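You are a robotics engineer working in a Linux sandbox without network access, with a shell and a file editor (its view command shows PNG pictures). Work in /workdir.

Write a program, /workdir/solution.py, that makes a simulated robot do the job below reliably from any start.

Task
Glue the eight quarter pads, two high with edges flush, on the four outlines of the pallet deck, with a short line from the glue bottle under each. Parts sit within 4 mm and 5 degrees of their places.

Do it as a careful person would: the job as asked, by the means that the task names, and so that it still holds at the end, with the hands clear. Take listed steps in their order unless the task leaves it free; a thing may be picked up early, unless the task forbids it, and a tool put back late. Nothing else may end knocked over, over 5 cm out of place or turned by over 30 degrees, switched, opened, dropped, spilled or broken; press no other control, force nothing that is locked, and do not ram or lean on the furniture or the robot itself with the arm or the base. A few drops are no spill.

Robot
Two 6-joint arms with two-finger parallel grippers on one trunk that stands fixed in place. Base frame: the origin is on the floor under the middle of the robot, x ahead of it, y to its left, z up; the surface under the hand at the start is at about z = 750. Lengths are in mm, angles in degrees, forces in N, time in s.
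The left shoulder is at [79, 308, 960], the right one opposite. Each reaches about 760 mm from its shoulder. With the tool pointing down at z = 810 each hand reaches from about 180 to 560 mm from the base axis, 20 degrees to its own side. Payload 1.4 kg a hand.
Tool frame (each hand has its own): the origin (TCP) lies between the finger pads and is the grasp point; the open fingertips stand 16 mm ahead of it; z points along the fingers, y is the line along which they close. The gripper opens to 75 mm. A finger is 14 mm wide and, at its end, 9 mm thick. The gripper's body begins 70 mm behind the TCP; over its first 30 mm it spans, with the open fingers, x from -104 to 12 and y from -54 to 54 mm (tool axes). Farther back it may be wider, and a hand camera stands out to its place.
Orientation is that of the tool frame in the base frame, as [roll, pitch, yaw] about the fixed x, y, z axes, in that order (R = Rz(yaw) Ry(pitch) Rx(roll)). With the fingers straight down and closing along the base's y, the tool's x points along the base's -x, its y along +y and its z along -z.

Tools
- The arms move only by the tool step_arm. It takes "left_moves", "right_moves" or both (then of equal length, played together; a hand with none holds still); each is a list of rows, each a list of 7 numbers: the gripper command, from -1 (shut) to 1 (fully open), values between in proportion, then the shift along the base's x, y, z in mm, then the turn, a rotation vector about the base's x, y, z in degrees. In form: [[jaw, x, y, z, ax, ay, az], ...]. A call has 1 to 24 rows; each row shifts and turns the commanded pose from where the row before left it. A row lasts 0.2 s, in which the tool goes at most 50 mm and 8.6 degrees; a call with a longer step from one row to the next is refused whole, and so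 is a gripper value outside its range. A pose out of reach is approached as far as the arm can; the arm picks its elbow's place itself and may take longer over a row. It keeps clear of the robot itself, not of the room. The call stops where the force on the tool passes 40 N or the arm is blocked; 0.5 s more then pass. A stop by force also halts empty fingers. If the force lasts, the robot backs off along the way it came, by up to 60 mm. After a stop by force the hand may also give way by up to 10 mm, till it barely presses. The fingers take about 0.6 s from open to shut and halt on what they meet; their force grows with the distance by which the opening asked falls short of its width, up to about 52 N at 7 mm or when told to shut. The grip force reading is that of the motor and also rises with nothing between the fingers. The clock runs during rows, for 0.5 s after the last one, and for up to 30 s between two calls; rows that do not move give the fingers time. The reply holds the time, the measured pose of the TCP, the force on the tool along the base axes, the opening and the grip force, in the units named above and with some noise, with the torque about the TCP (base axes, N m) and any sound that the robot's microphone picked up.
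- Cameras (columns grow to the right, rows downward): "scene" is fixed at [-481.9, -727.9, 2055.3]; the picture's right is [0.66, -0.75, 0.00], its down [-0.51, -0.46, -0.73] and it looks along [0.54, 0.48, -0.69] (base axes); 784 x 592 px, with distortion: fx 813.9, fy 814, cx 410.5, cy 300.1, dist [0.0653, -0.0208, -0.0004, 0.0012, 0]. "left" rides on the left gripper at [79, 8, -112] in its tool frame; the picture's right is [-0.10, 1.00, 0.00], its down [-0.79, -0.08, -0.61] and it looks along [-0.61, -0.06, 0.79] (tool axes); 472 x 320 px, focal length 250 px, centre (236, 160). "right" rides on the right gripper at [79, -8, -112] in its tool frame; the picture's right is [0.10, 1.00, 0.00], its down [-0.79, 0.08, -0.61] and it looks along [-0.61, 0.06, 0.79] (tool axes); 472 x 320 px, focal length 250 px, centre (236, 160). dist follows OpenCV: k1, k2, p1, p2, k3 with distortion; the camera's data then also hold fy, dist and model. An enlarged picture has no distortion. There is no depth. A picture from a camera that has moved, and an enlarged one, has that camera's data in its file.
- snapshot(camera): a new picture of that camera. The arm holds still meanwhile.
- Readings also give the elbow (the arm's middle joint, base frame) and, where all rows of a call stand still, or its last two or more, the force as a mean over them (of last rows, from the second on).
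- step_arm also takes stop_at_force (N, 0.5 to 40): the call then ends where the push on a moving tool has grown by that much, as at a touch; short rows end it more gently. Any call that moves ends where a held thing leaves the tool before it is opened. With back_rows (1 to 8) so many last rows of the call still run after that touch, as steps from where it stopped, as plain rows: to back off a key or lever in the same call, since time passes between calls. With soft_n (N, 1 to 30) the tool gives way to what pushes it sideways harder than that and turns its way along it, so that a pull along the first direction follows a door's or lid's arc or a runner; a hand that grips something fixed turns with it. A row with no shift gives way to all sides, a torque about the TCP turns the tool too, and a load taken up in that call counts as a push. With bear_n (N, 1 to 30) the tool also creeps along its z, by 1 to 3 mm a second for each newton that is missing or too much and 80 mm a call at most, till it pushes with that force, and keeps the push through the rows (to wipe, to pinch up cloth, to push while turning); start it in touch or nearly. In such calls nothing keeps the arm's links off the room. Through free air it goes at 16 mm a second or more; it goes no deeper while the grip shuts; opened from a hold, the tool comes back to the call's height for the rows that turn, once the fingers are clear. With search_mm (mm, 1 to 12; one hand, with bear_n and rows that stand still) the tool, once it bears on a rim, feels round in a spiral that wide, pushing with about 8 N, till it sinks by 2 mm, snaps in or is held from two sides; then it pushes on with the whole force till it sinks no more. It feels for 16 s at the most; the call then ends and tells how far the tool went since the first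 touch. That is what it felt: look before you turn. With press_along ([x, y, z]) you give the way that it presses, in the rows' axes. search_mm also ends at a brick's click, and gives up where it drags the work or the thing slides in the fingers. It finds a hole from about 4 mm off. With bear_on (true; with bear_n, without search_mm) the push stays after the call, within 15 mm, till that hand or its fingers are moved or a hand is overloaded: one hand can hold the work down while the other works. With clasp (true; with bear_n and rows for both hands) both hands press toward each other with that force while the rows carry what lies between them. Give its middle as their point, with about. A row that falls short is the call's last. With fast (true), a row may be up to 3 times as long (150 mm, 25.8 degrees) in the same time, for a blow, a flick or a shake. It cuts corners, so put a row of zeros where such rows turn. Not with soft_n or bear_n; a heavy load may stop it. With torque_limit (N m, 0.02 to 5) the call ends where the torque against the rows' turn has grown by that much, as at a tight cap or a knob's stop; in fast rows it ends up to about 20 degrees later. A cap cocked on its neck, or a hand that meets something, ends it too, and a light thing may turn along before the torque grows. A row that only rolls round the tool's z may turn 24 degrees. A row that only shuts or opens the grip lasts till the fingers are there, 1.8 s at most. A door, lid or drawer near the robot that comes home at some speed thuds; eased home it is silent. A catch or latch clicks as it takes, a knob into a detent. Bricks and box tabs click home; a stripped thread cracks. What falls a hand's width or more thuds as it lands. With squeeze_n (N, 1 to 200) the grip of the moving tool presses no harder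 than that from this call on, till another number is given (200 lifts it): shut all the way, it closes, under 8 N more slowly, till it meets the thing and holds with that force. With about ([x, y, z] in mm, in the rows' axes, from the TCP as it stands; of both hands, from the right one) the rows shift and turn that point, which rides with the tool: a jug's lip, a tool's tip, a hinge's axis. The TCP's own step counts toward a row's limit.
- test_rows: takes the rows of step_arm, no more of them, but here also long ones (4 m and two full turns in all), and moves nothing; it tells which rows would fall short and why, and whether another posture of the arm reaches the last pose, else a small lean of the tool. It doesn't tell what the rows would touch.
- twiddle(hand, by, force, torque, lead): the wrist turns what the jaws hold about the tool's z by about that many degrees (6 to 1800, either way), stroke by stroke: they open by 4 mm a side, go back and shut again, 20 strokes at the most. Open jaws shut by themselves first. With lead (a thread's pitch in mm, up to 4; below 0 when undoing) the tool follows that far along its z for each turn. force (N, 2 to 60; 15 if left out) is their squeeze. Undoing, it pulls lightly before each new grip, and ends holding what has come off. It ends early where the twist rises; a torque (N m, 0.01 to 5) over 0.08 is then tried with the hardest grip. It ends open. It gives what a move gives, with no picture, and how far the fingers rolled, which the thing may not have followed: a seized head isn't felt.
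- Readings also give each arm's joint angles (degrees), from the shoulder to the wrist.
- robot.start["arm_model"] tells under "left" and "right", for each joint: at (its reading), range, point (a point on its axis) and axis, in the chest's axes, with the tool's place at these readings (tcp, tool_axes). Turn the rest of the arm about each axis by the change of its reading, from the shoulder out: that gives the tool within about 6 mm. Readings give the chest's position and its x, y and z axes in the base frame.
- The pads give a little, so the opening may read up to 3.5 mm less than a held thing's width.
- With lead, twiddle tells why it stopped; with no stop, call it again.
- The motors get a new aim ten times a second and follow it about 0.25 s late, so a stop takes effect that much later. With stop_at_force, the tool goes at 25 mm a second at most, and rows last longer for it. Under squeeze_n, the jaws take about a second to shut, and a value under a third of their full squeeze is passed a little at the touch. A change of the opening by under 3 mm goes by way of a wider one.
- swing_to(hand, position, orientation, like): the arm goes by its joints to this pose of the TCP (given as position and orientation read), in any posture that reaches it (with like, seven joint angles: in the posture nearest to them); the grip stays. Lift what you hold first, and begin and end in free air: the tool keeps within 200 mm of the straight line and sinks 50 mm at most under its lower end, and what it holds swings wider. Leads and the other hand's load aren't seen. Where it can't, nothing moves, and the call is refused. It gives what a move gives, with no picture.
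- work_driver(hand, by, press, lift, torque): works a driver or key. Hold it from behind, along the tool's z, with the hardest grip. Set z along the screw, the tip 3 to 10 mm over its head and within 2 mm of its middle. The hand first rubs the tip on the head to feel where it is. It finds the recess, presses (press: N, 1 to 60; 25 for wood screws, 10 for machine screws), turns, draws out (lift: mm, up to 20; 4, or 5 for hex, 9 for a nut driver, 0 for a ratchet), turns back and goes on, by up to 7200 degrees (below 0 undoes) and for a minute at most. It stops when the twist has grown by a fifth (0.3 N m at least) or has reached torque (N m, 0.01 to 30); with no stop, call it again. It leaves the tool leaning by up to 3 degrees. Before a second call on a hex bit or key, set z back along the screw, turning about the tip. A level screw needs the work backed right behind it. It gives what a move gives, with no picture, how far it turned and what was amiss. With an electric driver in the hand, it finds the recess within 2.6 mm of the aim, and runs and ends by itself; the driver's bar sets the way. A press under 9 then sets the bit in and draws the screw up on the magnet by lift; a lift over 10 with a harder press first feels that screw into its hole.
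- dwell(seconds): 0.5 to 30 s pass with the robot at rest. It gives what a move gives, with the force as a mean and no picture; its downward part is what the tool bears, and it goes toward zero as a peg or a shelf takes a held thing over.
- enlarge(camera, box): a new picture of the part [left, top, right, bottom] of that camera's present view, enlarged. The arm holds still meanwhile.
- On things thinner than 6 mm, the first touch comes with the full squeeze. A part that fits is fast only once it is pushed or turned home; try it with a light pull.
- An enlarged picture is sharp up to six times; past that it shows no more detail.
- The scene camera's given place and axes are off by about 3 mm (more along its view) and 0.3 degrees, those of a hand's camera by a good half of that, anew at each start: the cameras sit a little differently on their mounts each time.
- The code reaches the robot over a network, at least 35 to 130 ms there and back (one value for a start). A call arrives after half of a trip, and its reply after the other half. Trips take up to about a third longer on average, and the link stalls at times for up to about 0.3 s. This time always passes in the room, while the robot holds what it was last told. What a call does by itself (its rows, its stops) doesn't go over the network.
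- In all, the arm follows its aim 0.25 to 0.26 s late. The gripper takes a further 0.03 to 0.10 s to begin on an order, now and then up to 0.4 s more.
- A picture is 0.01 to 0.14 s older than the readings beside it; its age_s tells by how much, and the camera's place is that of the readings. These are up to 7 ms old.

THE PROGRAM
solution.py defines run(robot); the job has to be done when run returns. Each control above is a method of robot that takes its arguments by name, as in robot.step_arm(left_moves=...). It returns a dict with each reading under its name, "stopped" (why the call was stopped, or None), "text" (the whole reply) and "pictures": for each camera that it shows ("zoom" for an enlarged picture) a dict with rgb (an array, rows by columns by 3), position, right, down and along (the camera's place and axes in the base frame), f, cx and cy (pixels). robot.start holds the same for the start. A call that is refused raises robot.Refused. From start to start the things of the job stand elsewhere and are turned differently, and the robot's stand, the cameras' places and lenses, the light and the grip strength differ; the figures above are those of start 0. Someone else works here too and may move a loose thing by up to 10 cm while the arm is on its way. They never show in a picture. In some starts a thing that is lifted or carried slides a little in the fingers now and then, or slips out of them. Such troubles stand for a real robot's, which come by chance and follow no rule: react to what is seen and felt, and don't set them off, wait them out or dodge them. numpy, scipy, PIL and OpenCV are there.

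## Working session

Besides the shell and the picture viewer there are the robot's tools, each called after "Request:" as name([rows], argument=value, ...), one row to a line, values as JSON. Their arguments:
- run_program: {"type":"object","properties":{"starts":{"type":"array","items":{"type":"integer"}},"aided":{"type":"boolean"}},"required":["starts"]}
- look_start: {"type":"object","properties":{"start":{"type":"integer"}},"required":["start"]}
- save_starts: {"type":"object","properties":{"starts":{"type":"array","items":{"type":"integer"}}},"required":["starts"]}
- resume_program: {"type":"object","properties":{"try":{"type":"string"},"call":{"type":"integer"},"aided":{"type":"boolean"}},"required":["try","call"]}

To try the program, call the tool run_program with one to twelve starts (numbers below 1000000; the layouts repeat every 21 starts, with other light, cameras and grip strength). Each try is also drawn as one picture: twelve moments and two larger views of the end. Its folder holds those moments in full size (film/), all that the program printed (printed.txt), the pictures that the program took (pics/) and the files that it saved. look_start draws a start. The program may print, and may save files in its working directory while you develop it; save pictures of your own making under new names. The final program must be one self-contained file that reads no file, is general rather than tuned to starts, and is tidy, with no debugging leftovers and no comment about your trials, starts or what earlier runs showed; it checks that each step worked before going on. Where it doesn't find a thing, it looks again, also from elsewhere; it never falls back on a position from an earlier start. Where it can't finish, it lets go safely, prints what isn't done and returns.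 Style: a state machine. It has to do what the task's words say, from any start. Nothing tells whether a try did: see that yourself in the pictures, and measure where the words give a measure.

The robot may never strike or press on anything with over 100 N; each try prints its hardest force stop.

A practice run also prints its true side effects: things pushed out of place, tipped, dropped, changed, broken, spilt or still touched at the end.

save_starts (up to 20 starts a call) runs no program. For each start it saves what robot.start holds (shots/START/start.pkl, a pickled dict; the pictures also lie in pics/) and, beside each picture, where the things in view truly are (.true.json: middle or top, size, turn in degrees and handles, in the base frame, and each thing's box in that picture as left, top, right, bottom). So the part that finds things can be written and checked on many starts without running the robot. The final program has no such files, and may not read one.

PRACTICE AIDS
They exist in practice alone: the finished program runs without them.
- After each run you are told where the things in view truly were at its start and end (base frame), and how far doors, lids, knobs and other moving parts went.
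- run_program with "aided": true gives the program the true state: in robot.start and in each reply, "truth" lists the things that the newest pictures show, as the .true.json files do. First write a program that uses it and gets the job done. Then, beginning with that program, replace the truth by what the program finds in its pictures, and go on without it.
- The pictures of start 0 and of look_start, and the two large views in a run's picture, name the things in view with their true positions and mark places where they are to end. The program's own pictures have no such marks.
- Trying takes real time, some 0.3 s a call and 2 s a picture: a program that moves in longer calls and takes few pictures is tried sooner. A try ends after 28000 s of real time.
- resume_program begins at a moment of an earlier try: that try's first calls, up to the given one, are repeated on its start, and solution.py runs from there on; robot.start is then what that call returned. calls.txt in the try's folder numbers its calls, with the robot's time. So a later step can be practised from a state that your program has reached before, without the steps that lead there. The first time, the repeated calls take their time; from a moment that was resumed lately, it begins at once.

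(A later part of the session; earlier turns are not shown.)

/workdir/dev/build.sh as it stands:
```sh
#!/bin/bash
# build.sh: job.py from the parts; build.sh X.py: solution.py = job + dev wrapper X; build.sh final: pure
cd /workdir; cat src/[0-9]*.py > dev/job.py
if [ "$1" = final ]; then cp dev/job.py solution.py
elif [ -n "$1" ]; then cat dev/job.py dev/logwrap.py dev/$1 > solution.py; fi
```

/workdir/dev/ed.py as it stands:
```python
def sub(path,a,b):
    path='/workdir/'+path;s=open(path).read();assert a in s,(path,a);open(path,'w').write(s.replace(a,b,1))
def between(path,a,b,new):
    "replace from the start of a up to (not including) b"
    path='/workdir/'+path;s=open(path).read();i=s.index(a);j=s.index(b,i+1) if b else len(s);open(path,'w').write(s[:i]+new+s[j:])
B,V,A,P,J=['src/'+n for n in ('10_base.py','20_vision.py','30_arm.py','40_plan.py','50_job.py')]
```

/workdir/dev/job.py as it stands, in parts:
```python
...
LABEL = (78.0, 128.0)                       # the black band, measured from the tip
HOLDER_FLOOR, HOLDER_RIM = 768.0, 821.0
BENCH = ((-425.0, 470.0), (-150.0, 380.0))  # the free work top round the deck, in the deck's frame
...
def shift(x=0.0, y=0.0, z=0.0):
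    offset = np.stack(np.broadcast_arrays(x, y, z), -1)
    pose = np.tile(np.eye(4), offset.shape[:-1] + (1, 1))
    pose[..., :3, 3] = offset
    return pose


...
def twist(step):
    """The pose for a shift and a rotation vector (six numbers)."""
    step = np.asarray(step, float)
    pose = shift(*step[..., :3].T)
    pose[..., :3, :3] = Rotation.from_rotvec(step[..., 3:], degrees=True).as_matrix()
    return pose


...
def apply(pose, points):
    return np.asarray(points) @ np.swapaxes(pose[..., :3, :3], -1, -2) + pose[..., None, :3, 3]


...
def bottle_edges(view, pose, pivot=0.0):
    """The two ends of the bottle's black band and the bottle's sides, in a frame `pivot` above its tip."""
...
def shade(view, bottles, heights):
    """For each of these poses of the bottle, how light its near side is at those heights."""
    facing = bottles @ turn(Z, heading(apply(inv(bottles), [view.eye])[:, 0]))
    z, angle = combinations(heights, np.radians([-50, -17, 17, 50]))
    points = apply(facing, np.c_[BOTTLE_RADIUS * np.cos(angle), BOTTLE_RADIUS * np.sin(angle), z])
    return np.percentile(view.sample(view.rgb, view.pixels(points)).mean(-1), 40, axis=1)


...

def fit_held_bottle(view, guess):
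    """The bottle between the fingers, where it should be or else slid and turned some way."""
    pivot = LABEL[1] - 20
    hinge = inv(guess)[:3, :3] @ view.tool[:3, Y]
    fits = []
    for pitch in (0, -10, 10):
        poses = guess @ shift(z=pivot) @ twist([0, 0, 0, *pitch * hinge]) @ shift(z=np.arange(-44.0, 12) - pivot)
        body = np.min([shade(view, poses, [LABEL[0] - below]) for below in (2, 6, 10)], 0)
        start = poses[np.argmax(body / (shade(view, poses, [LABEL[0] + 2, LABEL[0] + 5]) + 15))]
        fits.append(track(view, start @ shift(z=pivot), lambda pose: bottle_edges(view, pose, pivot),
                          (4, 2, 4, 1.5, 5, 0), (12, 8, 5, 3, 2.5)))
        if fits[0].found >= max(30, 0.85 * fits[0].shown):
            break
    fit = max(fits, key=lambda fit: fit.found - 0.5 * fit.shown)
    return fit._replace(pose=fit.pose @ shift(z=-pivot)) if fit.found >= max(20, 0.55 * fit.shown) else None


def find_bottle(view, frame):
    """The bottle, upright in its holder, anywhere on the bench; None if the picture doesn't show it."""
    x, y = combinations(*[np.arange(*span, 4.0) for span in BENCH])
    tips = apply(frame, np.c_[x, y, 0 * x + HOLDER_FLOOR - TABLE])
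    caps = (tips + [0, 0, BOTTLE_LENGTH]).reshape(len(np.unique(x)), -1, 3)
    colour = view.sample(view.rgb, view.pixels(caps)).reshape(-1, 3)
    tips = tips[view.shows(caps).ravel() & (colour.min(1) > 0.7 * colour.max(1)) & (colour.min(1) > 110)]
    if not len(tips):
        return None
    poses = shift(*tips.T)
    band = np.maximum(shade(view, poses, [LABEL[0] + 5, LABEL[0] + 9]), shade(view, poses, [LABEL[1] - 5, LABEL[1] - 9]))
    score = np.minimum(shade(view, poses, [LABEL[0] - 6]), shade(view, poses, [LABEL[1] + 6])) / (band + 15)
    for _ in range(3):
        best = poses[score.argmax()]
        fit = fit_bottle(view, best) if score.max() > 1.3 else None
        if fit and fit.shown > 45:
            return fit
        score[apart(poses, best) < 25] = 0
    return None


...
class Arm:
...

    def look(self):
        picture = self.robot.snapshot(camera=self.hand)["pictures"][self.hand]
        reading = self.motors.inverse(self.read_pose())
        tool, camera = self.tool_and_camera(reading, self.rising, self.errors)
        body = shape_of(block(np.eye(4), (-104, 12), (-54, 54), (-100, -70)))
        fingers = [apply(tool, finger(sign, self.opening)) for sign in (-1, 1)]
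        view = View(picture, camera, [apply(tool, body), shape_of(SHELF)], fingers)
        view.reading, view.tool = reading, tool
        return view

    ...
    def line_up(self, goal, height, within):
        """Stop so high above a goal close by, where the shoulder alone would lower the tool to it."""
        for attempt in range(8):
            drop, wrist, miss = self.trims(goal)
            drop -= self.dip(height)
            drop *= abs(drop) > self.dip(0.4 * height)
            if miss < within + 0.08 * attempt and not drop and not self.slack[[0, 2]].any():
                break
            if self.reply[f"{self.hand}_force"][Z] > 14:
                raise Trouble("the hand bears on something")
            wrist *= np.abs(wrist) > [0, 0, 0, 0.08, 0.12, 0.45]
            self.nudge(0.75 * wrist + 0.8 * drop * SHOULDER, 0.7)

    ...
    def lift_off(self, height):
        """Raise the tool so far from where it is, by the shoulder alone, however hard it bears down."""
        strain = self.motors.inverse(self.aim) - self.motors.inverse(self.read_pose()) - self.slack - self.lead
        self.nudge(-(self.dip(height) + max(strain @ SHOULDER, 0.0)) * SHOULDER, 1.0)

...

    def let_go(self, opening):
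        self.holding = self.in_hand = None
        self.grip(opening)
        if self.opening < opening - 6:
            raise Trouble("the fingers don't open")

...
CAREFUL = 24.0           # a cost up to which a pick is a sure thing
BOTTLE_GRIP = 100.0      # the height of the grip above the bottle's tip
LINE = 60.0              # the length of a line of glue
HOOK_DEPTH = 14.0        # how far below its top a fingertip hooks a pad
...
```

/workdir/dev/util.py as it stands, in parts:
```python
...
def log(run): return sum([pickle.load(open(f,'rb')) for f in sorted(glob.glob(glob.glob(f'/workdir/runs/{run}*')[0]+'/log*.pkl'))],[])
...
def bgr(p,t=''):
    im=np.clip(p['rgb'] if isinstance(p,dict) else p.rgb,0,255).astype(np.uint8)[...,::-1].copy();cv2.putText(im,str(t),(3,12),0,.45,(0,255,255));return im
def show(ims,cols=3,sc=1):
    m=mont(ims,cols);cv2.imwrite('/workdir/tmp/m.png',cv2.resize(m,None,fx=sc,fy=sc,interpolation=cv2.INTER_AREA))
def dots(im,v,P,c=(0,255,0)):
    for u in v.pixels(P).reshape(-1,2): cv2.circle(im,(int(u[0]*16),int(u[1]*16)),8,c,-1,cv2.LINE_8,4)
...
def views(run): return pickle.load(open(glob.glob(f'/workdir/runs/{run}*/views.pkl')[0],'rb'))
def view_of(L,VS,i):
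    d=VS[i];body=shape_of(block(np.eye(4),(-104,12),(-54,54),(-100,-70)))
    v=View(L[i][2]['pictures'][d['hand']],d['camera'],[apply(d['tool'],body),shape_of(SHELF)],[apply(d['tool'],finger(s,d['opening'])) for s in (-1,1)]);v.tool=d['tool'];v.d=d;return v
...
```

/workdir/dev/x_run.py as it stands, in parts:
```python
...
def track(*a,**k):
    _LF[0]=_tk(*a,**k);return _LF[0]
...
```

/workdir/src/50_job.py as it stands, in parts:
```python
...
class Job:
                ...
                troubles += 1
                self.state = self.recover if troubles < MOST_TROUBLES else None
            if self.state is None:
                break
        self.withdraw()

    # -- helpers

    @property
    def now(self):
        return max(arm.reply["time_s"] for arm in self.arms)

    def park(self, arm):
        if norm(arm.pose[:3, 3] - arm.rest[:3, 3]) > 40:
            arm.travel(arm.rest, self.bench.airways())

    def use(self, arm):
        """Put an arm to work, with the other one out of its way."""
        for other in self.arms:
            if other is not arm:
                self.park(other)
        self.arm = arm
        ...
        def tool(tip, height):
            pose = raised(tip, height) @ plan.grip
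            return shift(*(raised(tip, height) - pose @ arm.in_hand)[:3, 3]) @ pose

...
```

```bash
cd /workdir/dev; cat > t51.py <<'E'
from util import *
ims=[]
for a in sys.argv[1:]:
    run,i=a.split(':');i=int(i);L=log(run);VS=views(run);v=view_of(L,VS,i);im=bgr(v,a)
    if v.d['in_hand'] is not None and v.d['holding']=='bottle':
        f=fit_held_bottle(v,v.tool@v.d['in_hand'])
        if f:
            for e in bottle_edges(v,f.pose): dots(im,v,apply(f.pose,e.points))
            print(a,f.found,f.shown)
    ims.append(im)
show(ims,3)
E
python t51.py 041_start42:98 041_start63:465 041_start76:254 037_start71:489 041_start49:55 028_start46:67;  grep -h SLID ../runs/02[6-9]*/trace.txt ../runs/03[0167]*/trace.txt | awk '{print $(NF-3)}' | tr '\n' ' '
```

```text
041_start42:98 29 38
041_start63:465 43 44
041_start76:254 42 48
037_start71:489 47 52
041_start49:55 32 36
028_start46:67 39 41
209.5 329.6 712.4 907.5 298.5 714.3 721.1 245.5 269.4 352.5 370.7 660.4 724.2 847.5 856.6 0. -3.48 -2.51 -4.08 -3.29 -5.09 -4.76 -6.11 -3.41 -5.11 -5.1 -6.65 -3.04 -11.53 -3.56 -3.74 -4.65 -3.42 -3.26 -10.07 -5.61 
```

View /workdir/tmp/m.png

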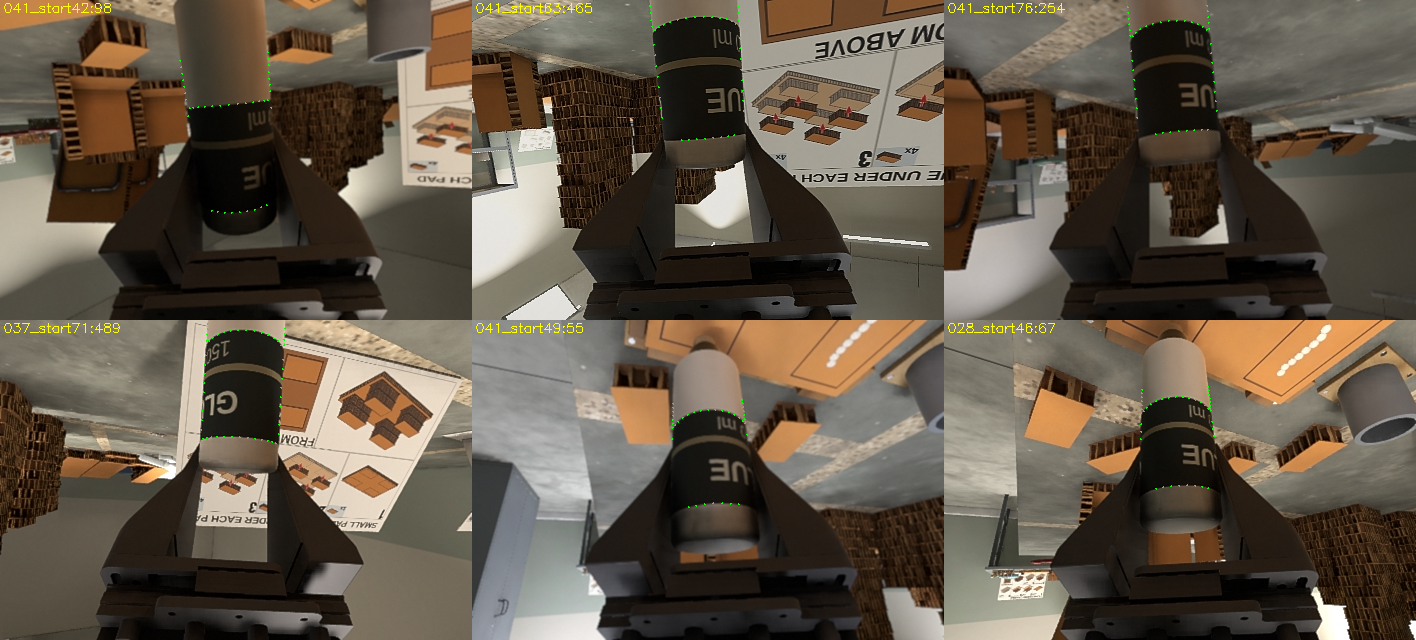

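```bash
cd /workdir/dev; cat > /tmp/e.py <<'E'
from ed import *
sub(P,"BOTTLE_GRIP = 100.0      # the height of the grip above the bottle's tip\n","")
sub(B,"HOLDER_FLOOR, HOLDER_RIM","BOTTLE_GRIP = 88.0                          # where the fingers take it, near its weight's middle\nHOLDER_FLOOR, HOLDER_RIM")
between(V,'def fit_held_bottle','def find_bottle','''def fit_held_bottle(view, guess):
    """The bottle between the fingers, where it should be or else slid and turned some way."""
    pivot = shift(z=BOTTLE_GRIP)
    hinge = inv(guess)[:3, :3] @ view.tool[:3, Y]
    fits = []
    for pitch in (0, -10, 10):
        poses = guess @ pivot @ twist([0, 0, 0, *pitch * hinge]) @ inv(pivot) @ shift(z=np.arange(-56.0, 12))
        body = np.min([shade(view, poses, [LABEL[0] - below]) for below in (2, 6, 10)], 0)
        start = poses[np.argmax(body / (shade(view, poses, [LABEL[0] + 2, LABEL[0] + 5]) + 15))]
        fits.append(track(view, start @ pivot, lambda pose: bottle_edges(view, pose, BOTTLE_GRIP),
                          (4, 2, 4, 1.5, 5, 0), (12, 8, 5, 3, 2.5)))
        if fits[0].found >= max(30, 0.85 * fits[0].shown):
            break
    fit = max(fits, key=lambda fit: fit.found - 0.5 * fit.shown)
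    return fit._replace(pose=fit.pose @ inv(pivot)) if fit.found >= max(20, 0.55 * fit.shown) else None


''')
sub(A,'''    def let_go(self, opening):
        self.holding = self.in_hand = None
''','''    def let_go(self, opening):
        if self.borne > 10:
            self.lift_off(0.0)
        self.holding = self.in_hand = None
''')
sub(A,'''            if self.reply[f"{self.hand}_force"][Z] > 14:''','''            if self.borne > 14:''')
sub(A,'''    def look(self):''','''    @property
    def borne(self):
        """The upward force on the tool."""
        return self.reply[f"{self.hand}_force"][Z]

    def look(self):''')
E
PYTHONPATH=. python /tmp/e.py; ./build.sh x_run.py; python t51.py 041_start42:98 041_start63:465 041_start76:254 037_start71:489 041_start49:55 028_start46:67; time python t_plan.py 2>&1 | tail -25 | cut -c1-200
```

```text
041_start42:98 30 39
041_start63:465 43 44
041_start76:254 42 48
037_start71:489 48 53
041_start49:55 32 36
028_start46:67 39 41
0 Gl4 l26 l40 l0 r9 Fl[634 294]15/0r-15 Pr[ 694 -111]50mm@-140t55 Gl4 l6 r58 l5 r25 | 6.3 12s
1 Gl4 l3 r22 l11 r4 Fl[619 269]0/0r-15 Fr[637 -94]42/24r-15 Gl4 l2 r25 l1 r6 | 1.4 7s
2 Gl4 l24 r37 l1 r8 Gl4 l34 l21 l11 r14 | 1.2 5s
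3 Gl4 l32 l52 l2 r8 Hl[662 191]30mm@140t42 Fl[639 210]28/0r-15 Hr[ 704 -144]50mm@160t60 Fr[ 657 -127]42/24r-15 Gl4 l24 l33 l1 r20 | 7.4 17s
4 Gl4 l13 l13 l35 l1 Hl[478 603]65mm@180t49 Hl[640 438]30mm@120t49 Gl3 l8 l38 l15 Hl[625 464]90mm@-120t49 Gl1 l48 | 9.5 16s
5 Gl4 l1 l19 l5 r17 Fl[616 464]28/12r-15 Hr[687   4]90mm@-140t65 Gl4 l2 l9 l0 r42 | 6.4 10s
6 Gl4 l9 l7 l1 r8 Fl[599 462]28/0r-15 Fr[ 649 -170]36/-20r-15 Hr[686  -8]90mm@-160t65 Fr[601 -39]42/12r-9 Gl4 l1 l11 l1 r22 | 4.3 11s
7 Gl3 l1 l7 l1 Gl3 l35 l11 l1 HAUL32 s1 c41 x76 gap21.0 Gl1 l54 Fl[560 526]15/12r15 Gl1 l2 | 1.1 5s
8 Gr4 l29 r22 l1 r1 Fl[651 114]28/42 Hr[ 676 -210]90mm@-140t49 Gr4 l13 r32 l3 r3 | 4.9 8s
9 Gl3 l1 l5 l1 Gl3 l1 l8 l4 HAUL43 s0 c41 x-76 gap7.4 Fl[564 532]28/34 Gl1 l44 Gl1 l44 | 0.6 4s
10 Gl4 l11 r31 r38 r4 Hl[673 116]30mm@120t49 Fl[658 142]36/12r-15 Hl[656 320]90mm@180t42 Gl4 l15 r34 l2 l8 | 9.0 18s
11 Gl4 l17 r16 l1 r2 Hr[ 687 -168]90mm@180t55 Fr[ 597 -168]36/12r-9 Gl4 l31 r17 l1 r2 | 5.2 10s
12 Gl4 l8 r31 l8 r4 Fl[666  95]47/24r15 Hl[668 345]90mm@-160t42 Hr[ 759 -145]70mm@160t65 Fr[ 693 -121]47/24 Gl4 l19 r35 l1 r7 | 9.4 17s
13 Gl4 l5 r24 l2 r5 Fr[609 -66]36/12r-15 Gl4 l36 l16 l0 r6 | 1.0 5s
14 Gl4 l37 r23 l5 r2 Fl[637 361]28/12r15 Gl4 l16 r30 l1 r2 | 1.2 6s
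15 Gl4 l8 l17 l1 l6 Fr[ 489 -144]0/0 Fl[644 388]36/24r-15 Fl[602 599]47/12r-15 Hr[650 -89]90mm@-140t49 Gl4 l3 l11 l1 r57 | 9.7 20s
16 Gr4 l13 r19 l29 r3 Fl[629 195]-20/-20r-15 Fr[ 643 -226]36/12r-15 Gr4 l14 r19 l1 r4 | 1.2 6s
17 Gl4 l22 l25 l1 r9 Fr[ 595 -189]0/0r15 CLEARr Pl[729  87]18mm@-120t55 Pl[720  71]18mm@-120t55 Pl[711  56]18mm@-120t55 Pl[702  40]19mm@-140t60 Pl[687  28]19mm@-140t60 Pl[672  15]42mm@-160t55 Pl[633  
18 Gl4 l9 l15 l1 r9 Fl[654 143]36/34r15 CLEARl Pr[724  -8]18mm@-140t65 Pr[710 -20]33mm@-140t65 Hr[685 -41]90mm@-140t60 Fr[616 -99]36/0r-15 back Gl4 l5 l16 l1 r8 | 2.6 14s
19 Gl4 l5 r42 l11 r4 Fl[603 243]0/0r-15 Hr[ 656 -252]70mm@140t49 Gl4 l3 r29 l3 r6 | 5.3 10s
20 Gl4 l6 l12 l0 r9 Fl[594 214]0/-20r-9 Hr[713 -81]70mm@180t60 Gl4 l4 r48 l1 r14 | 4.4 9s
real	3m48.823s
user	3m45.673s
sys	0m2.722s
```

Request:
run_program(starts=[78,79,80,81,82,83,84,85,86,87,88,89])

```text
start 78: the program ran to its end; ended at 939 s after 510 calls; force stops 0; side effects: none; picture: runs/042_start78/film.png
truly, at the start (base frame, mm): quarter pad middle [315.0, -100.0, 765.0], turned -73.0 degrees; quarter pad middle [332.0, 525.0, 765.0], turned -94.0 degrees; quarter pad middle [404.0, -106.0, 765.0], turned -83.0 degrees; quarter pad middle [602.0, 599.0, 765.0], turned -87.0 degrees; quarter pad middle [489.0, -144.0, 765.0], turned -95.0 degrees; quarter pad middle [495.0, 486.0, 765.0], turned -9.0 degrees; quarter pad middle [650.0, -89.0, 765.0], turned 124.0 degrees; quarter pad middle [644.0, 388.0, 765.0], turned -116.0 degrees; corner protector middle [445.0, -352.0, 830.0], turned 10.0 degrees; pallet deck middle [415.0, 220.0, 765.0], turned -90.0 degrees; short wall middle [314.0, 755.0, 808.0], turned -90.0 degrees; short wall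 middle [347.0, 755.0, 808.0], turned -90.0 degrees; white divider middle [380.0, 755.0, 800.0], turned -90.0 degrees; long wall middle [413.0, 755.0, 808.0], turned -90.0 degrees; long wall middle [446.0, 755.0, 808.0], turned -90.0 degrees; corner post middle [545.0, 690.0, 821.0], turned 180.0 degrees
truly, at the end (base frame, mm): quarter pad middle [353.0, 131.0, 788.0], turned -90.0 degrees; quarter pad middle [353.0, 307.0, 789.0], turned -90.0 degrees; quarter pad middle [477.0, 131.0, 788.0], turned -90.0 degrees; quarter pad middle [478.0, 132.0, 818.0], turned 90.0 degrees; quarter pad middle [354.0, 308.0, 819.0], turned -90.0 degrees; quarter pad middle [476.0, 307.0, 789.0], turned 90.0 degrees; quarter pad middle [476.0, 307.0, 819.0], turned 90.0 degrees; quarter pad middle [353.0, 132.0, 818.0], turned 90.0 degrees; short wall middle [314.0, 755.0, 808.0], turned -90.0 degrees; corner protector middle [445.0, -352.0, 830.0], turned 10.0 degrees; short wall middle [347.0, 755.0, 808.0], turned -90.0 degrees; white divider middle [380.0, 755.0, 800.0], turned -90.0 degrees; long wall middle [413.0, 755.0, 808.0], turned -90.0 degrees; skew-cut single-ply offcut middle [572.0, -542.0, 925.0], turned 51.0 degrees; long wall middle [446.0, 755.0, 808.0], turned -90.0 degrees
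All eight pads are glued on.
cpu 88 time 939

start 79: the program ran to its end; ended at 925 s after 509 calls; force stops 0; side effects: none; picture: runs/042_start79/film.png
truly, at the start (base frame, mm): quarter pad middle [353.0, -215.0, 765.0], turned -91.0 degrees; quarter pad middle [366.0, 278.0, 765.0], turned -2.0 degrees; quarter pad middle [421.0, -339.0, 765.0], turned 91.0 degrees; quarter pad middle [461.0, 376.0, 765.0], turned -88.0 degrees; quarter pad middle [498.0, -217.0, 765.0], turned 81.0 degrees; quarter pad middle [587.0, 333.0, 765.0], turned 114.0 degrees; quarter pad middle [643.0, -226.0, 765.0], turned -108.0 degrees; quarter pad middle [629.0, 195.0, 765.0], turned -84.0 degrees; short wall middle [364.0, 555.0, 808.0], turned -90.0 degrees; short wall middle [397.0, 555.0, 808.0], turned -90.0 degrees; white divider middle [430.0, 555.0, 800.0], turned -90.0 degrees; long wall middle [463.0, 555.0, 808.0], turned -90.0 degrees; long wall middle [496.0, 555.0, 808.0], turned -90.0 degrees; corner post middle [595.0, 490.0, 821.0], turned 180.0 degrees; corner post middle [595.0, 550.0, 821.0], turned 90.0 degrees; corner post middle [605.0, 600.0, 821.0], turned 0.0 degrees
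truly, at the end (base frame, mm): quarter pad middle [526.0, -69.0, 788.0], turned 90.0 degrees; quarter pad middle [402.0, 108.0, 788.0], turned -90.0 degrees; quarter pad middle [403.0, -68.0, 818.0], turned -90.0 degrees; quarter pad middle [526.0, 108.0, 789.0], turned 90.0 degrees; quarter pad middle [403.0, -69.0, 788.0], turned 90.0 degrees; quarter pad middle [527.0, 107.0, 820.0], turned 90.0 degrees; quarter pad middle [525.0, -69.0, 819.0], turned -90.0 degrees; quarter pad middle [403.0, 107.0, 819.0], turned -90.0 degrees; short wall middle [364.0, 555.0, 808.0], turned -90.0 degrees; short wall middle [397.0, 555.0, 808.0], turned -90.0 degrees; white divider middle [430.0, 555.0, 800.0], turned -90.0 degrees; corner protector middle [495.0, -552.0, 830.0], turned 10.0 degrees; long wall middle [463.0, 555.0, 808.0], turned -90.0 degrees; long wall middle [496.0, 555.0, 808.0], turned -90.0 degrees
All eight pads are glued on.
cpu 75 time 925

start 80: the program ran to its end; ended at 1032 s after 572 calls; force stops 0; side effects: none; picture: runs/042_start80/film.png
truly, at the start (base frame, mm): quarter pad middle [481.0, -167.0, 765.0], turned 11.0 degrees; quarter pad middle [351.0, 396.0, 765.0], turned 174.0 degrees; quarter pad middle [729.0, 87.0, 765.0], turned 25.0 degrees; quarter pad middle [362.0, 524.0, 765.0], turned -128.0 degrees; quarter pad middle [342.0, -93.0, 765.0], turned 26.0 degrees; quarter pad middle [587.0, 322.0, 765.0], turned -74.0 degrees; quarter pad middle [595.0, -189.0, 765.0], turned 88.0 degrees; quarter pad middle [530.0, 495.0, 765.0], turned -170.0 degrees; corner protector middle [445.0, -402.0, 830.0], turned 10.0 degrees; short wall middle [314.0, 705.0, 808.0], turned -90.0 degrees; short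 wall middle [347.0, 705.0, 808.0], turned -90.0 degrees; white divider middle [380.0, 705.0, 800.0], turned -90.0 degrees; long wall middle [413.0, 705.0, 808.0], turned -90.0 degrees; long wall middle [446.0, 705.0, 808.0], turned -90.0 degrees; corner post middle [545.0, 640.0, 821.0], turned 180.0 degrees; pallet deck middle [415.0, 170.0, 765.0], turned -90.0 degrees
truly, at the end (base frame, mm): quarter pad middle [355.0, 82.0, 789.0], turned 90.0 degrees; quarter pad middle [355.0, 257.0, 788.0], turned 90.0 degrees; quarter pad middle [355.0, 258.0, 819.0], turned -90.0 degrees; quarter pad middle [479.0, 81.0, 789.0], turned 90.0 degrees; quarter pad middle [477.0, 257.0, 819.0], turned -90.0 degrees; quarter pad middle [477.0, 257.0, 789.0], turned -90.0 degrees; quarter pad middle [355.0, 80.0, 820.0], turned -90.0 degrees; quarter pad middle [478.0, 81.0, 820.0], turned 90.0 degrees; short wall middle [314.0, 705.0, 808.0], turned -90.0 degrees; short wall middle [347.0, 705.0, 808.0], turned -90.0 degrees; corner protector middle [445.0, -402.0, 830.0], turned 10.0 degrees; white divider middle [380.0, 705.0, 800.0], turned -90.0 degrees; long wall middle [413.0, 705.0, 808.0], turned -90.0 degrees; long wall middle [446.0, 705.0, 808.0], turned -90.0 degrees; skew-cut single-ply offcut middle [572.0, -592.0, 925.0], turned 51.0 degrees; corner post middle [545.0, 640.0, 821.0], turned 180.0 degrees
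All eight pads are glued on.
cpu 85 time 1032

start 81: the program ran to its end; ended at 950 s after 521 calls; force stops 0; side effects: none; picture: runs/042_start81/film.png
truly, at the start (base frame, mm): quarter pad middle [312.0, -137.0, 765.0], turned -106.0 degrees; quarter pad middle [321.0, 442.0, 765.0], turned -88.0 degrees; quarter pad middle [426.0, -181.0, 765.0], turned -88.0 degrees; quarter pad middle [410.0, 347.0, 765.0], turned -80.0 degrees; quarter pad middle [504.0, -161.0, 765.0], turned -85.0 degrees; quarter pad middle [654.0, 143.0, 765.0], turned 121.0 degrees; quarter pad middle [724.0, -8.0, 765.0], turned -96.0 degrees; quarter pad middle [524.0, 458.0, 765.0], turned 9.0 degrees; short wall middle [314.0, 655.0, 808.0], turned -90.0 degrees; short wall middle [347.0, 655.0, 808.0], turned -90.0 degrees; white divider middle [380.0, 655.0, 800.0], turned -90.0 degrees; long wall middle [413.0, 655.0, 808.0], turned -90.0 degrees; long wall middle [446.0, 655.0, 808.0], turned -90.0 degrees; corner protector middle [445.0, -452.0, 830.0], turned 10.0 degrees; corner post middle [545.0, 590.0, 821.0], turned 180.0 degrees; corner post middle [545.0, 650.0, 821.0], turned 90.0 degrees
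truly, at the end (base frame, mm): quarter pad middle [354.0, 33.0, 788.0], turned -90.0 degrees; quarter pad middle [355.0, 208.0, 820.0], turned 90.0 degrees; quarter pad middle [354.0, 34.0, 818.0], turned -90.0 degrees; quarter pad middle [354.0, 208.0, 789.0], turned 90.0 degrees; quarter pad middle [479.0, 33.0, 788.0], turned -90.0 degrees; quarter pad middle [477.0, 209.0, 819.0], turned -90.0 degrees; quarter pad middle [478.0, 32.0, 818.0], turned -90.0 degrees; quarter pad middle [478.0, 209.0, 788.0], turned -90.0 degrees; short wall middle [314.0, 655.0, 808.0], turned -90.0 degrees; short wall middle [347.0, 655.0, 808.0], turned -90.0 degrees; corner protector middle [445.0, -452.0, 830.0], turned 10.0 degrees; white divider middle [380.0, 655.0, 800.0], turned -90.0 degrees; long wall middle [413.0, 655.0, 808.0], turned -90.0 degrees; long wall middle [446.0, 655.0, 808.0], turned -90.0 degrees; skew-cut single-ply offcut middle [572.0, -642.0, 925.0], turned 51.0 degrees
All eight pads are glued on.
cpu 78 time 950

start 82: the program ran to its end; ended at 813 s after 439 calls; force stops 0; side effects: none; picture: runs/042_start82/film.png
truly, at the start (base frame, mm): quarter pad middle [321.0, -128.0, 765.0], turned 124.0 degrees; quarter pad middle [327.0, 440.0, 765.0], turned -78.0 degrees; quarter pad middle [455.0, -162.0, 765.0], turned 26.0 degrees; quarter pad middle [417.0, 443.0, 765.0], turned -91.0 degrees; quarter pad middle [656.0, -252.0, 765.0], turned -126.0 degrees; quarter pad middle [555.0, 392.0, 765.0], turned -76.0 degrees; quarter pad middle [631.0, -102.0, 765.0], turned -126.0 degrees; quarter pad middle [603.0, 243.0, 765.0], turned -97.0 degrees; short wall middle [314.0, 655.0, 808.0], turned -90.0 degrees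; short wall middle [347.0, 655.0, 808.0], turned -90.0 degrees; white divider middle [380.0, 655.0, 800.0], turned -90.0 degrees; long wall middle [413.0, 655.0, 808.0], turned -90.0 degrees; corner protector middle [445.0, -452.0, 830.0], turned 10.0 degrees; long wall middle [446.0, 655.0, 808.0], turned -90.0 degrees; corner post middle [545.0, 590.0, 821.0], turned 180.0 degrees; foam-tipped glue bottle middle [595.0, 30.0, 839.0], turned -90.0 degrees
truly, at the end (base frame, mm): quarter pad middle [356.0, 32.0, 789.0], turned -90.0 degrees; quarter pad middle [354.0, 209.0, 788.0], turned -90.0 degrees; quarter pad middle [356.0, 32.0, 819.0], turned 90.0 degrees; quarter pad middle [478.0, 209.0, 789.0], turned 90.0 degrees; quarter pad middle [478.0, 34.0, 819.0], turned -90.0 degrees; quarter pad middle [355.0, 209.0, 819.0], turned 90.0 degrees; quarter pad middle [477.0, 33.0, 788.0], turned -90.0 degrees; quarter pad middle [479.0, 209.0, 819.0], turned 90.0 degrees; short wall middle [314.0, 655.0, 808.0], turned -90.0 degrees; short wall middle [347.0, 655.0, 808.0], turned -90.0 degrees; white divider middle [380.0, 655.0, 800.0], turned -90.0 degrees; corner protector middle [445.0, -452.0, 830.0], turned 10.0 degrees; long wall middle [413.0, 655.0, 808.0], turned -90.0 degrees; long wall middle [446.0, 655.0, 808.0], turned -90.0 degrees; corner post middle [545.0, 590.0, 821.0], turned 180.0 degrees; skew-cut single-ply offcut middle [572.0, -642.0, 925.0], turned 51.0 degrees
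All eight pads are glued on.
cpu 71 time 813

start 83: the program ran to its end; ended at 796 s after 457 calls; force stops 0; side effects: none; picture: runs/042_start83/film.png
truly, at the start (base frame, mm): quarter pad middle [339.0, -94.0, 765.0], turned -92.0 degrees; quarter pad middle [312.0, 532.0, 765.0], turned 152.0 degrees; quarter pad middle [420.0, -105.0, 765.0], turned -95.0 degrees; quarter pad middle [332.0, 405.0, 765.0], turned -90.0 degrees; quarter pad middle [514.0, -92.0, 765.0], turned -105.0 degrees; quarter pad middle [594.0, 214.0, 765.0], turned 90.0 degrees; quarter pad middle [713.0, -81.0, 765.0], turned -136.0 degrees; quarter pad middle [495.0, 466.0, 765.0], turned 169.0 degrees; short wall middle [314.0, 705.0, 808.0], turned -90.0 degrees; short wall middle [347.0, 705.0, 808.0], turned -90.0 degrees; white divider middle [380.0, 705.0, 800.0], turned -90.0 degrees; long wall middle [413.0, 705.0, 808.0], turned -90.0 degrees; long wall middle [446.0, 705.0, 808.0], turned -90.0 degrees; corner protector middle [445.0, -402.0, 830.0], turned 10.0 degrees; corner post middle [545.0, 640.0, 821.0], turned 180.0 degrees; pallet deck middle [415.0, 170.0, 765.0], turned -90.0 degrees
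truly, at the end (base frame, mm): quarter pad middle [478.0, 83.0, 789.0], turned -90.0 degrees; quarter pad middle [355.0, 259.0, 819.0], turned 90.0 degrees; quarter pad middle [355.0, 83.0, 788.0], turned -90.0 degrees; quarter pad middle [355.0, 259.0, 789.0], turned 90.0 degrees; quarter pad middle [354.0, 82.0, 819.0], turned -90.0 degrees; quarter pad middle [478.0, 260.0, 819.0], turned -90.0 degrees; quarter pad middle [477.0, 83.0, 819.0], turned 90.0 degrees; quarter pad middle [477.0, 260.0, 788.0], turned 90.0 degrees; short wall middle [314.0, 705.0, 808.0], turned -90.0 degrees; short wall middle [347.0, 705.0, 808.0], turned -90.0 degrees; corner protector middle [445.0, -402.0, 830.0], turned 10.0 degrees; white divider middle [380.0, 705.0, 800.0], turned -90.0 degrees; long wall middle [413.0, 705.0, 808.0], turned -90.0 degrees; long wall middle [446.0, 705.0, 808.0], turned -90.0 degrees; skew-cut single-ply offcut middle [572.0, -592.0, 925.0], turned 51.0 degrees; corner post middle [545.0, 640.0, 821.0], turned 180.0 degrees
All eight pads are glued on.
cpu 66 time 796

start 84: the program ran to its end; ended at 998 s after 537 calls; force stops 0; side effects: none; picture: runs/042_start84/film.png
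truly, at the start (base frame, mm): quarter pad middle [353.0, -152.0, 765.0], turned 53.0 degrees; quarter pad middle [382.0, 396.0, 765.0], turned -126.0 degrees; quarter pad middle [452.0, -242.0, 765.0], turned 92.0 degrees; quarter pad middle [637.0, 153.0, 765.0], turned 180.0 degrees; quarter pad middle [550.0, -166.0, 765.0], turned -70.0 degrees; quarter pad middle [515.0, 412.0, 765.0], turned 123.0 degrees; quarter pad middle [694.0, -111.0, 765.0], turned 11.0 degrees; quarter pad middle [634.0, 294.0, 765.0], turned 85.0 degrees; short wall middle [364.0, 655.0, 808.0], turned -90.0 degrees; corner protector middle [495.0, -452.0, 830.0], turned 10.0 degrees; short wall middle [397.0, 655.0, 808.0], turned -90.0 degrees; white divider middle [430.0, 655.0, 800.0], turned -90.0 degrees; long wall middle [463.0, 655.0, 808.0], turned -90.0 degrees; long wall middle [496.0, 655.0, 808.0], turned -90.0 degrees; corner post middle [595.0, 590.0, 821.0], turned 180.0 degrees; pallet deck middle [465.0, 120.0, 765.0], turned -90.0 degrees
truly, at the end (base frame, mm): quarter pad middle [528.0, 208.0, 819.0], turned 90.0 degrees; quarter pad middle [527.0, 31.0, 788.0], turned 90.0 degrees; quarter pad middle [403.0, 34.0, 788.0], turned -90.0 degrees; quarter pad middle [527.0, 208.0, 788.0], turned 90.0 degrees; quarter pad middle [528.0, 32.0, 818.0], turned 90.0 degrees; quarter pad middle [404.0, 210.0, 788.0], turned 90.0 degrees; quarter pad middle [402.0, 33.0, 818.0], turned 90.0 degrees; quarter pad middle [405.0, 208.0, 819.0], turned -90.0 degrees; short wall middle [364.0, 655.0, 808.0], turned -90.0 degrees; short wall middle [397.0, 655.0, 808.0], turned -90.0 degrees; white divider middle [430.0, 655.0, 800.0], turned -90.0 degrees; corner protector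 middle [495.0, -452.0, 830.0], turned 10.0 degrees; long wall middle [463.0, 655.0, 808.0], turned -90.0 degrees; long wall middle [496.0, 655.0, 808.0], turned -90.0 degrees
All eight pads are glued on.
cpu 99 time 998

start 85: the program ran to its end; ended at 838 s after 444 calls; force stops 0; side effects: none; picture: runs/042_start85/film.png
truly, at the start (base frame, mm): quarter pad middle [310.0, -164.0, 765.0], turned -19.0 degrees; quarter pad middle [299.0, 409.0, 765.0], turned -85.0 degrees; quarter pad middle [423.0, -177.0, 765.0], turned -88.0 degrees; quarter pad middle [377.0, 374.0, 765.0], turned -86.0 degrees; quarter pad middle [534.0, -126.0, 765.0], turned -118.0 degrees; quarter pad middle [619.0, 269.0, 765.0], turned -87.0 degrees; quarter pad middle [637.0, -94.0, 765.0], turned 86.0 degrees; quarter pad middle [497.0, 416.0, 765.0], turned 115.0 degrees; short wall middle [314.0, 655.0, 808.0], turned -90.0 degrees; short wall middle [347.0, 655.0, 808.0], turned -90.0 degrees; white divider middle [380.0, 655.0, 800.0], turned -90.0 degrees; long wall middle [413.0, 655.0, 808.0], turned -90.0 degrees; long wall middle [446.0, 655.0, 808.0], turned -90.0 degrees; corner post middle [545.0, 590.0, 821.0], turned 180.0 degrees; corner protector middle [445.0, -452.0, 830.0], turned 10.0 degrees; corner post middle [545.0, 650.0, 821.0], turned 90.0 degrees
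truly, at the end (base frame, mm): quarter pad middle [355.0, 32.0, 788.0], turned 90.0 degrees; quarter pad middle [355.0, 210.0, 788.0], turned 90.0 degrees; quarter pad middle [354.0, 32.0, 818.0], turned 90.0 degrees; quarter pad middle [477.0, 210.0, 819.0], turned -90.0 degrees; quarter pad middle [479.0, 33.0, 789.0], turned -90.0 degrees; quarter pad middle [355.0, 209.0, 819.0], turned 90.0 degrees; quarter pad middle [478.0, 210.0, 788.0], turned 90.0 degrees; short wall middle [314.0, 655.0, 808.0], turned -90.0 degrees; short wall middle [347.0, 655.0, 808.0], turned -90.0 degrees; corner protector middle [445.0, -452.0, 830.0], turned 10.0 degrees; white divider middle [380.0, 655.0, 800.0], turned -90.0 degrees; long wall middle [413.0, 655.0, 808.0], turned -90.0 degrees; long wall middle [446.0, 655.0, 808.0], turned -90.0 degrees; skew-cut single-ply offcut middle [572.0, -642.0, 925.0], turned 51.0 degrees; corner post middle [545.0, 590.0, 821.0], turned 180.0 degrees; corner post middle [545.0, 650.0, 821.0], turned 90.0 degrees
All eight pads are glued on.
cpu 67 time 838

start 86: the program ran to its end; ended at 774 s after 415 calls; force stops 0; side effects: none; picture: runs/042_start86/film.png
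truly, at the start (base frame, mm): quarter pad middle [310.0, -187.0, 765.0], turned 136.0 degrees; quarter pad middle [307.0, 505.0, 765.0], turned 40.0 degrees; quarter pad middle [423.0, -108.0, 765.0], turned -85.0 degrees; quarter pad middle [425.0, 451.0, 765.0], turned -105.0 degrees; quarter pad middle [502.0, -101.0, 765.0], turned -88.0 degrees; quarter pad middle [607.0, 195.0, 765.0], turned -67.0 degrees; quarter pad middle [614.0, -50.0, 765.0], turned -172.0 degrees; quarter pad middle [601.0, 424.0, 765.0], turned 33.0 degrees; short wall middle [314.0, 705.0, 808.0], turned -90.0 degrees; short wall middle [347.0, 705.0, 808.0], turned -90.0 degrees; white divider middle [380.0, 705.0, 800.0], turned -90.0 degrees; long wall middle [413.0, 705.0, 808.0], turned -90.0 degrees; corner protector middle [445.0, -402.0, 830.0], turned 10.0 degrees; long wall middle [446.0, 705.0, 808.0], turned -90.0 degrees; pallet deck middle [415.0, 170.0, 765.0], turned -90.0 degrees; corner post middle [545.0, 640.0, 821.0], turned 180.0 degrees
truly, at the end (base frame, mm): quarter pad middle [478.0, 82.0, 819.0], turned 90.0 degrees; quarter pad middle [354.0, 259.0, 818.0], turned -91.0 degrees; quarter pad middle [354.0, 82.0, 818.0], turned -90.0 degrees; quarter pad middle [355.0, 259.0, 788.0], turned 90.0 degrees; quarter pad middle [353.0, 82.0, 788.0], turned -90.0 degrees; quarter pad middle [477.0, 258.0, 818.0], turned -90.0 degrees; quarter pad middle [478.0, 84.0, 788.0], turned -90.0 degrees; quarter pad middle [476.0, 258.0, 788.0], turned -90.0 degrees; short wall middle [314.0, 705.0, 808.0], turned -90.0 degrees; corner protector middle [445.0, -402.0, 830.0], turned 10.0 degrees; short wall middle [347.0, 705.0, 808.0], turned -90.0 degrees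; white divider middle [380.0, 705.0, 800.0], turned -90.0 degrees; long wall middle [413.0, 705.0, 808.0], turned -90.0 degrees; long wall middle [446.0, 705.0, 808.0], turned -90.0 degrees; skew-cut single-ply offcut middle [572.0, -592.0, 925.0], turned 51.0 degrees; corner post middle [545.0, 640.0, 821.0], turned 180.0 degrees
All eight pads are glued on.
cpu 59 time 774

start 87: the program ran to its end; ended at 990 s after 519 calls; force stops 0; side effects: none; picture: runs/042_start87/film.png
truly, at the start (base frame, mm): quarter pad middle [351.0, -212.0, 765.0], turned -87.0 degrees; quarter pad middle [382.0, 452.0, 765.0], turned 118.0 degrees; quarter pad middle [442.0, -180.0, 765.0], turned 107.0 degrees; quarter pad middle [662.0, 191.0, 765.0], turned 65.0 degrees; quarter pad middle [541.0, -122.0, 765.0], turned -88.0 degrees; quarter pad middle [507.0, 480.0, 765.0], turned 81.0 degrees; quarter pad middle [704.0, -144.0, 765.0], turned 78.0 degrees; quarter pad middle [667.0, 486.0, 765.0], turned 31.0 degrees; short wall middle [364.0, 655.0, 808.0], turned -90.0 degrees; short wall middle [397.0, 655.0, 808.0], turned -90.0 degrees; white divider middle [430.0, 655.0, 800.0], turned -90.0 degrees; long wall middle [463.0, 655.0, 808.0], turned -90.0 degrees; long wall middle [496.0, 655.0, 808.0], turned -90.0 degrees; corner protector middle [495.0, -452.0, 830.0], turned 10.0 degrees; corner post middle [595.0, 590.0, 821.0], turned 180.0 degrees; pallet deck middle [465.0, 120.0, 765.0], turned -90.0 degrees
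truly, at the end (base frame, mm): quarter pad middle [404.0, 33.0, 818.0], turned -90.0 degrees; quarter pad middle [403.0, 210.0, 788.0], turned 90.0 degrees; quarter pad middle [405.0, 34.0, 788.0], turned 90.0 degrees; quarter pad middle [403.0, 209.0, 819.0], turned -90.0 degrees; quarter pad middle [525.0, 32.0, 788.0], turned -90.0 degrees; quarter pad middle [527.0, 32.0, 819.0], turned -90.0 degrees; quarter pad middle [529.0, 209.0, 819.0], turned -89.0 degrees; quarter pad middle [528.0, 209.0, 789.0], turned -90.0 degrees; short wall middle [364.0, 655.0, 808.0], turned -90.0 degrees; short wall middle [397.0, 655.0, 808.0], turned -90.0 degrees; corner protector middle [495.0, -452.0, 830.0], turned 10.0 degrees; white divider middle [430.0, 655.0, 800.0], turned -90.0 degrees; long wall middle [463.0, 655.0, 808.0], turned -90.0 degrees; long wall middle [496.0, 655.0, 808.0], turned -90.0 degrees
All eight pads are glued on.
cpu 92 time 990

start 88: the program ran to its end; ended at 766 s after 424 calls; force stops 0; side effects: none; picture: runs/042_start88/film.png
truly, at the start (base frame, mm): quarter pad middle [646.0, 306.0, 765.0], turned 137.0 degrees; quarter pad middle [23.0, 619.0, 765.0], turned -43.0 degrees; quarter pad middle [547.0, 155.0, 765.0], turned -82.0 degrees; quarter pad middle [88.0, 496.0, 765.0], turned -90.0 degrees; quarter pad middle [434.0, 128.0, 765.0], turned -52.0 degrees; quarter pad middle [215.0, 758.0, 765.0], turned 5.0 degrees; quarter pad middle [640.0, 438.0, 765.0], turned -29.0 degrees; quarter pad middle [478.0, 603.0, 765.0], turned 97.0 degrees; pallet deck middle [315.0, 414.0, 765.0], turned -45.0 degrees; corner post middle [74.0, 837.0, 821.0], turned -135.0 degrees; foam-tipped glue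 bottle middle [506.0, 477.0, 839.0], turned -45.0 degrees; long wall middle [-65.0, 791.0, 808.0], turned -45.0 degrees; short wall middle [-112.0, 744.0, 808.0], turned -45.0 degrees; long wall middle [-42.0, 814.0, 808.0], turned -45.0 degrees; white divider middle [-88.0, 767.0, 800.0], turned -45.0 degrees; short wall middle [-135.0, 721.0, 808.0], turned -45.0 degrees
truly, at the end (base frame, mm): quarter pad middle [333.0, 310.0, 819.0], turned 135.0 degrees; quarter pad middle [421.0, 397.0, 789.0], turned 135.0 degrees; quarter pad middle [334.0, 309.0, 788.0], turned 135.0 degrees; quarter pad middle [210.0, 433.0, 788.0], turned 135.0 degrees; quarter pad middle [296.0, 520.0, 788.0], turned 135.0 degrees; quarter pad middle [295.0, 521.0, 819.0], turned 135.0 degrees; quarter pad middle [422.0, 396.0, 819.0], turned -45.0 degrees; quarter pad middle [211.0, 434.0, 818.0], turned 135.0 degrees; pallet deck middle [315.0, 415.0, 765.0], turned -45.0 degrees; foam-tipped glue bottle middle [504.0, 476.0, 839.0], turned -44.0 degrees; corner post middle [74.0, 837.0, 821.0], turned -135.0 degrees; long wall middle [-65.0, 791.0, 808.0], turned -45.0 degrees; long wall middle [-42.0, 814.0, 808.0], turned -45.0 degrees; short wall middle [-112.0, 744.0, 808.0], turned -45.0 degrees; white divider middle [-88.0, 767.0, 800.0], turned -45.0 degrees; short wall middle [-135.0, 721.0, 808.0], turned -45.0 degrees
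All eight pads are glued on.
cpu 73 time 766

start 89: the program ran to its end; ended at 806 s after 434 calls; force stops 0; side effects: none; picture: runs/042_start89/film.png
truly, at the start (base frame, mm): quarter pad middle [326.0, -95.0, 765.0], turned -95.0 degrees; quarter pad middle [301.0, 478.0, 765.0], turned -55.0 degrees; quarter pad middle [405.0, -49.0, 765.0], turned -92.0 degrees; quarter pad middle [405.0, 458.0, 765.0], turned -96.0 degrees; quarter pad middle [500.0, -33.0, 765.0], turned -114.0 degrees; quarter pad middle [492.0, 491.0, 765.0], turned -79.0 degrees; quarter pad middle [687.0, 4.0, 765.0], turned 171.0 degrees; quarter pad middle [616.0, 464.0, 765.0], turned -96.0 degrees; corner protector middle [445.0, -352.0, 830.0], turned 10.0 degrees; short wall middle [314.0, 755.0, 808.0], turned -90.0 degrees; short wall middle [347.0, 755.0, 808.0], turned -90.0 degrees; white divider middle [380.0, 755.0, 800.0], turned -90.0 degrees; long wall middle [413.0, 755.0, 808.0], turned -90.0 degrees; pallet deck middle [415.0, 220.0, 765.0], turned -90.0 degrees; long wall middle [446.0, 755.0, 808.0], turned -90.0 degrees; foam-tipped glue bottle middle [595.0, 130.0, 839.0], turned -90.0 degrees
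truly, at the end (base frame, mm): quarter pad middle [356.0, 131.0, 819.0], turned -90.0 degrees; quarter pad middle [477.0, 307.0, 789.0], turned 90.0 degrees; quarter pad middle [477.0, 130.0, 789.0], turned -90.0 degrees; quarter pad middle [478.0, 307.0, 819.0], turned 90.0 degrees; quarter pad middle [355.0, 131.0, 788.0], turned -90.0 degrees; quarter pad middle [355.0, 307.0, 788.0], turned 90.0 degrees; quarter pad middle [478.0, 130.0, 819.0], turned 90.0 degrees; quarter pad middle [355.0, 307.0, 818.0], turned -90.0 degrees; corner protector middle [445.0, -352.0, 830.0], turned 10.0 degrees; skew-cut single-ply offcut middle [572.0, -542.0, 925.0], turned 51.0 degrees
All eight pads are glued on.
cpu 69 time 806
```

View /workdir/runs/042_start85/film.png

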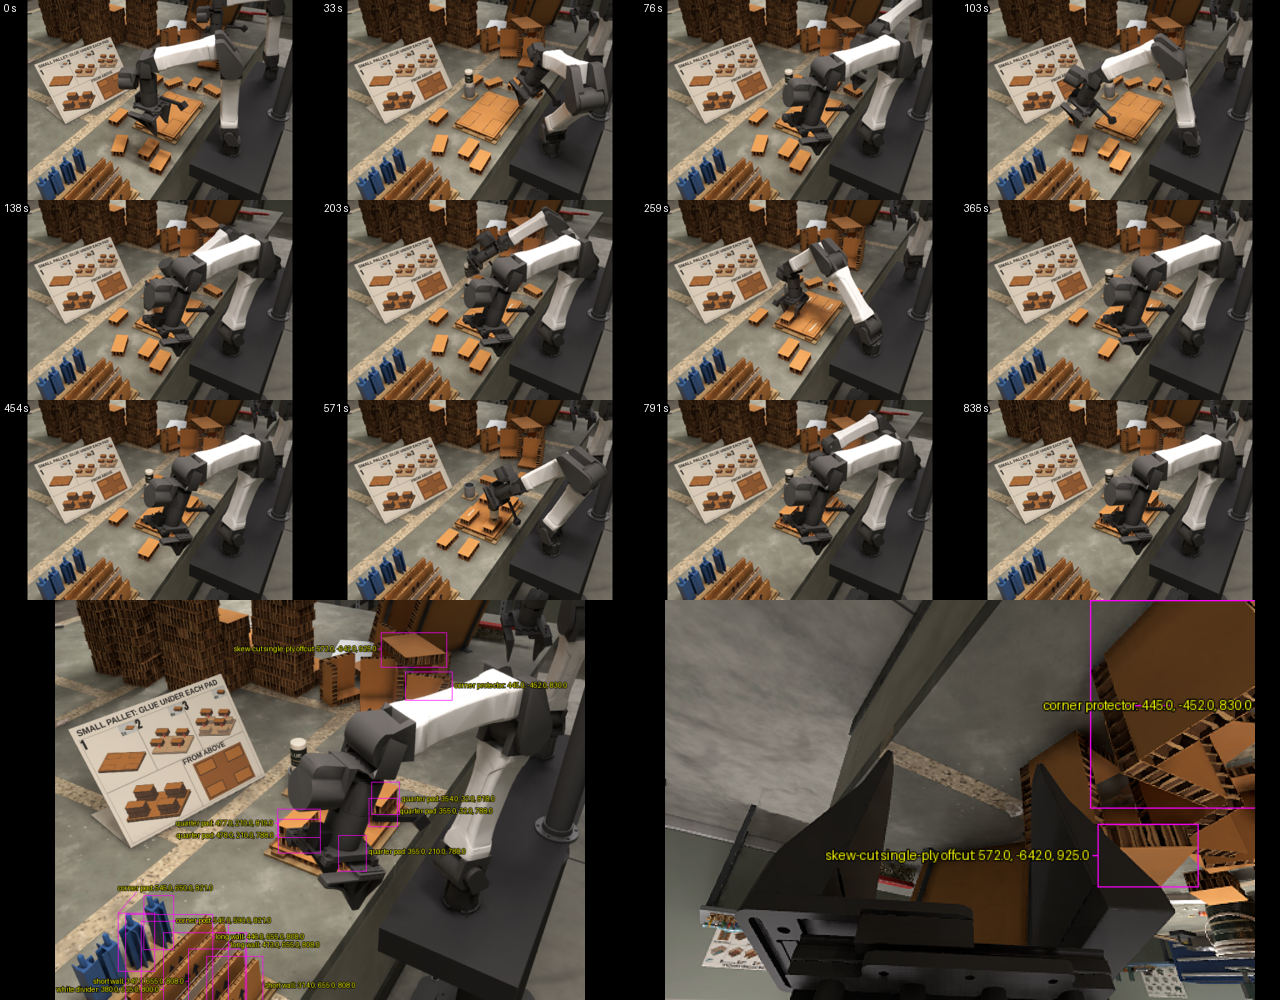

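```bash
cd /workdir; cp -r src tmp/src_042; cp dev/job.py tmp/final_042.py; grep -c laid runs/042*/trace.txt | tr '\n' ' '; grep -h "SLID\|trouble" runs/042*/trace.txt | cut -c1-100; grep laid runs/042_start85/trace.txt
```

```text
runs/042_start78/trace.txt:8 runs/042_start79/trace.txt:8 runs/042_start80/trace.txt:8 runs/042_start81/trace.txt:8 runs/042_start82/trace.txt:8 runs/042_start83/trace.txt:8 runs/042_start84/trace.txt:8 runs/042_start85/trace.txt:8 runs/042_start86/trace.txt:8 runs/042_start87/trace.txt:8 runs/042_start88/trace.txt:8 runs/042_start89/trace.txt:8  738.3 #400   SLID [ 0.    0.12 -1.58 -0.    0.63 -0.02]
 279.0 #149   SLID [ 0.15 -0.02 -3.79  0.01  0.33 -0.14]
 659.8 #375   SLID [ 0.13  0.08 -6.45  0.    0.07  0.06]
 336.8 #169   SLID [-0.17  0.04 -5.36  0.    0.22  0.05]
 354.7 #181   SLID [-0.18  0.04 -6.66 -0.    0.19 -0.04]
 262.4 #126 laid 0 [-0.61 -0.2  15.    0.    0.   -0.04]
 310.7 #155 laid 1 [-1.12  0.76 15.    0.    0.    0.21]
 358.8 #183 laid 2 [-0.47  0.19 15.    0.    0.    0.1 ]
 414.3 #214 laid 3 [ 0.94  0.36 15.    0.    0.   -0.15]
 660.0 #346 laid 0 [-0.59 -0.33 45.    0.    0.   -0.11]
 714.2 #381 laid 1 [-0.68  0.14 45.    0.    0.    0.3 ]
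 764.4 #411 laid 2 [-0.31  0.86 45.    0.    0.   -0.04]
 816.5 #441 laid 3 [ 0.4  -0.16 45.    0.    0.    0.23]
```

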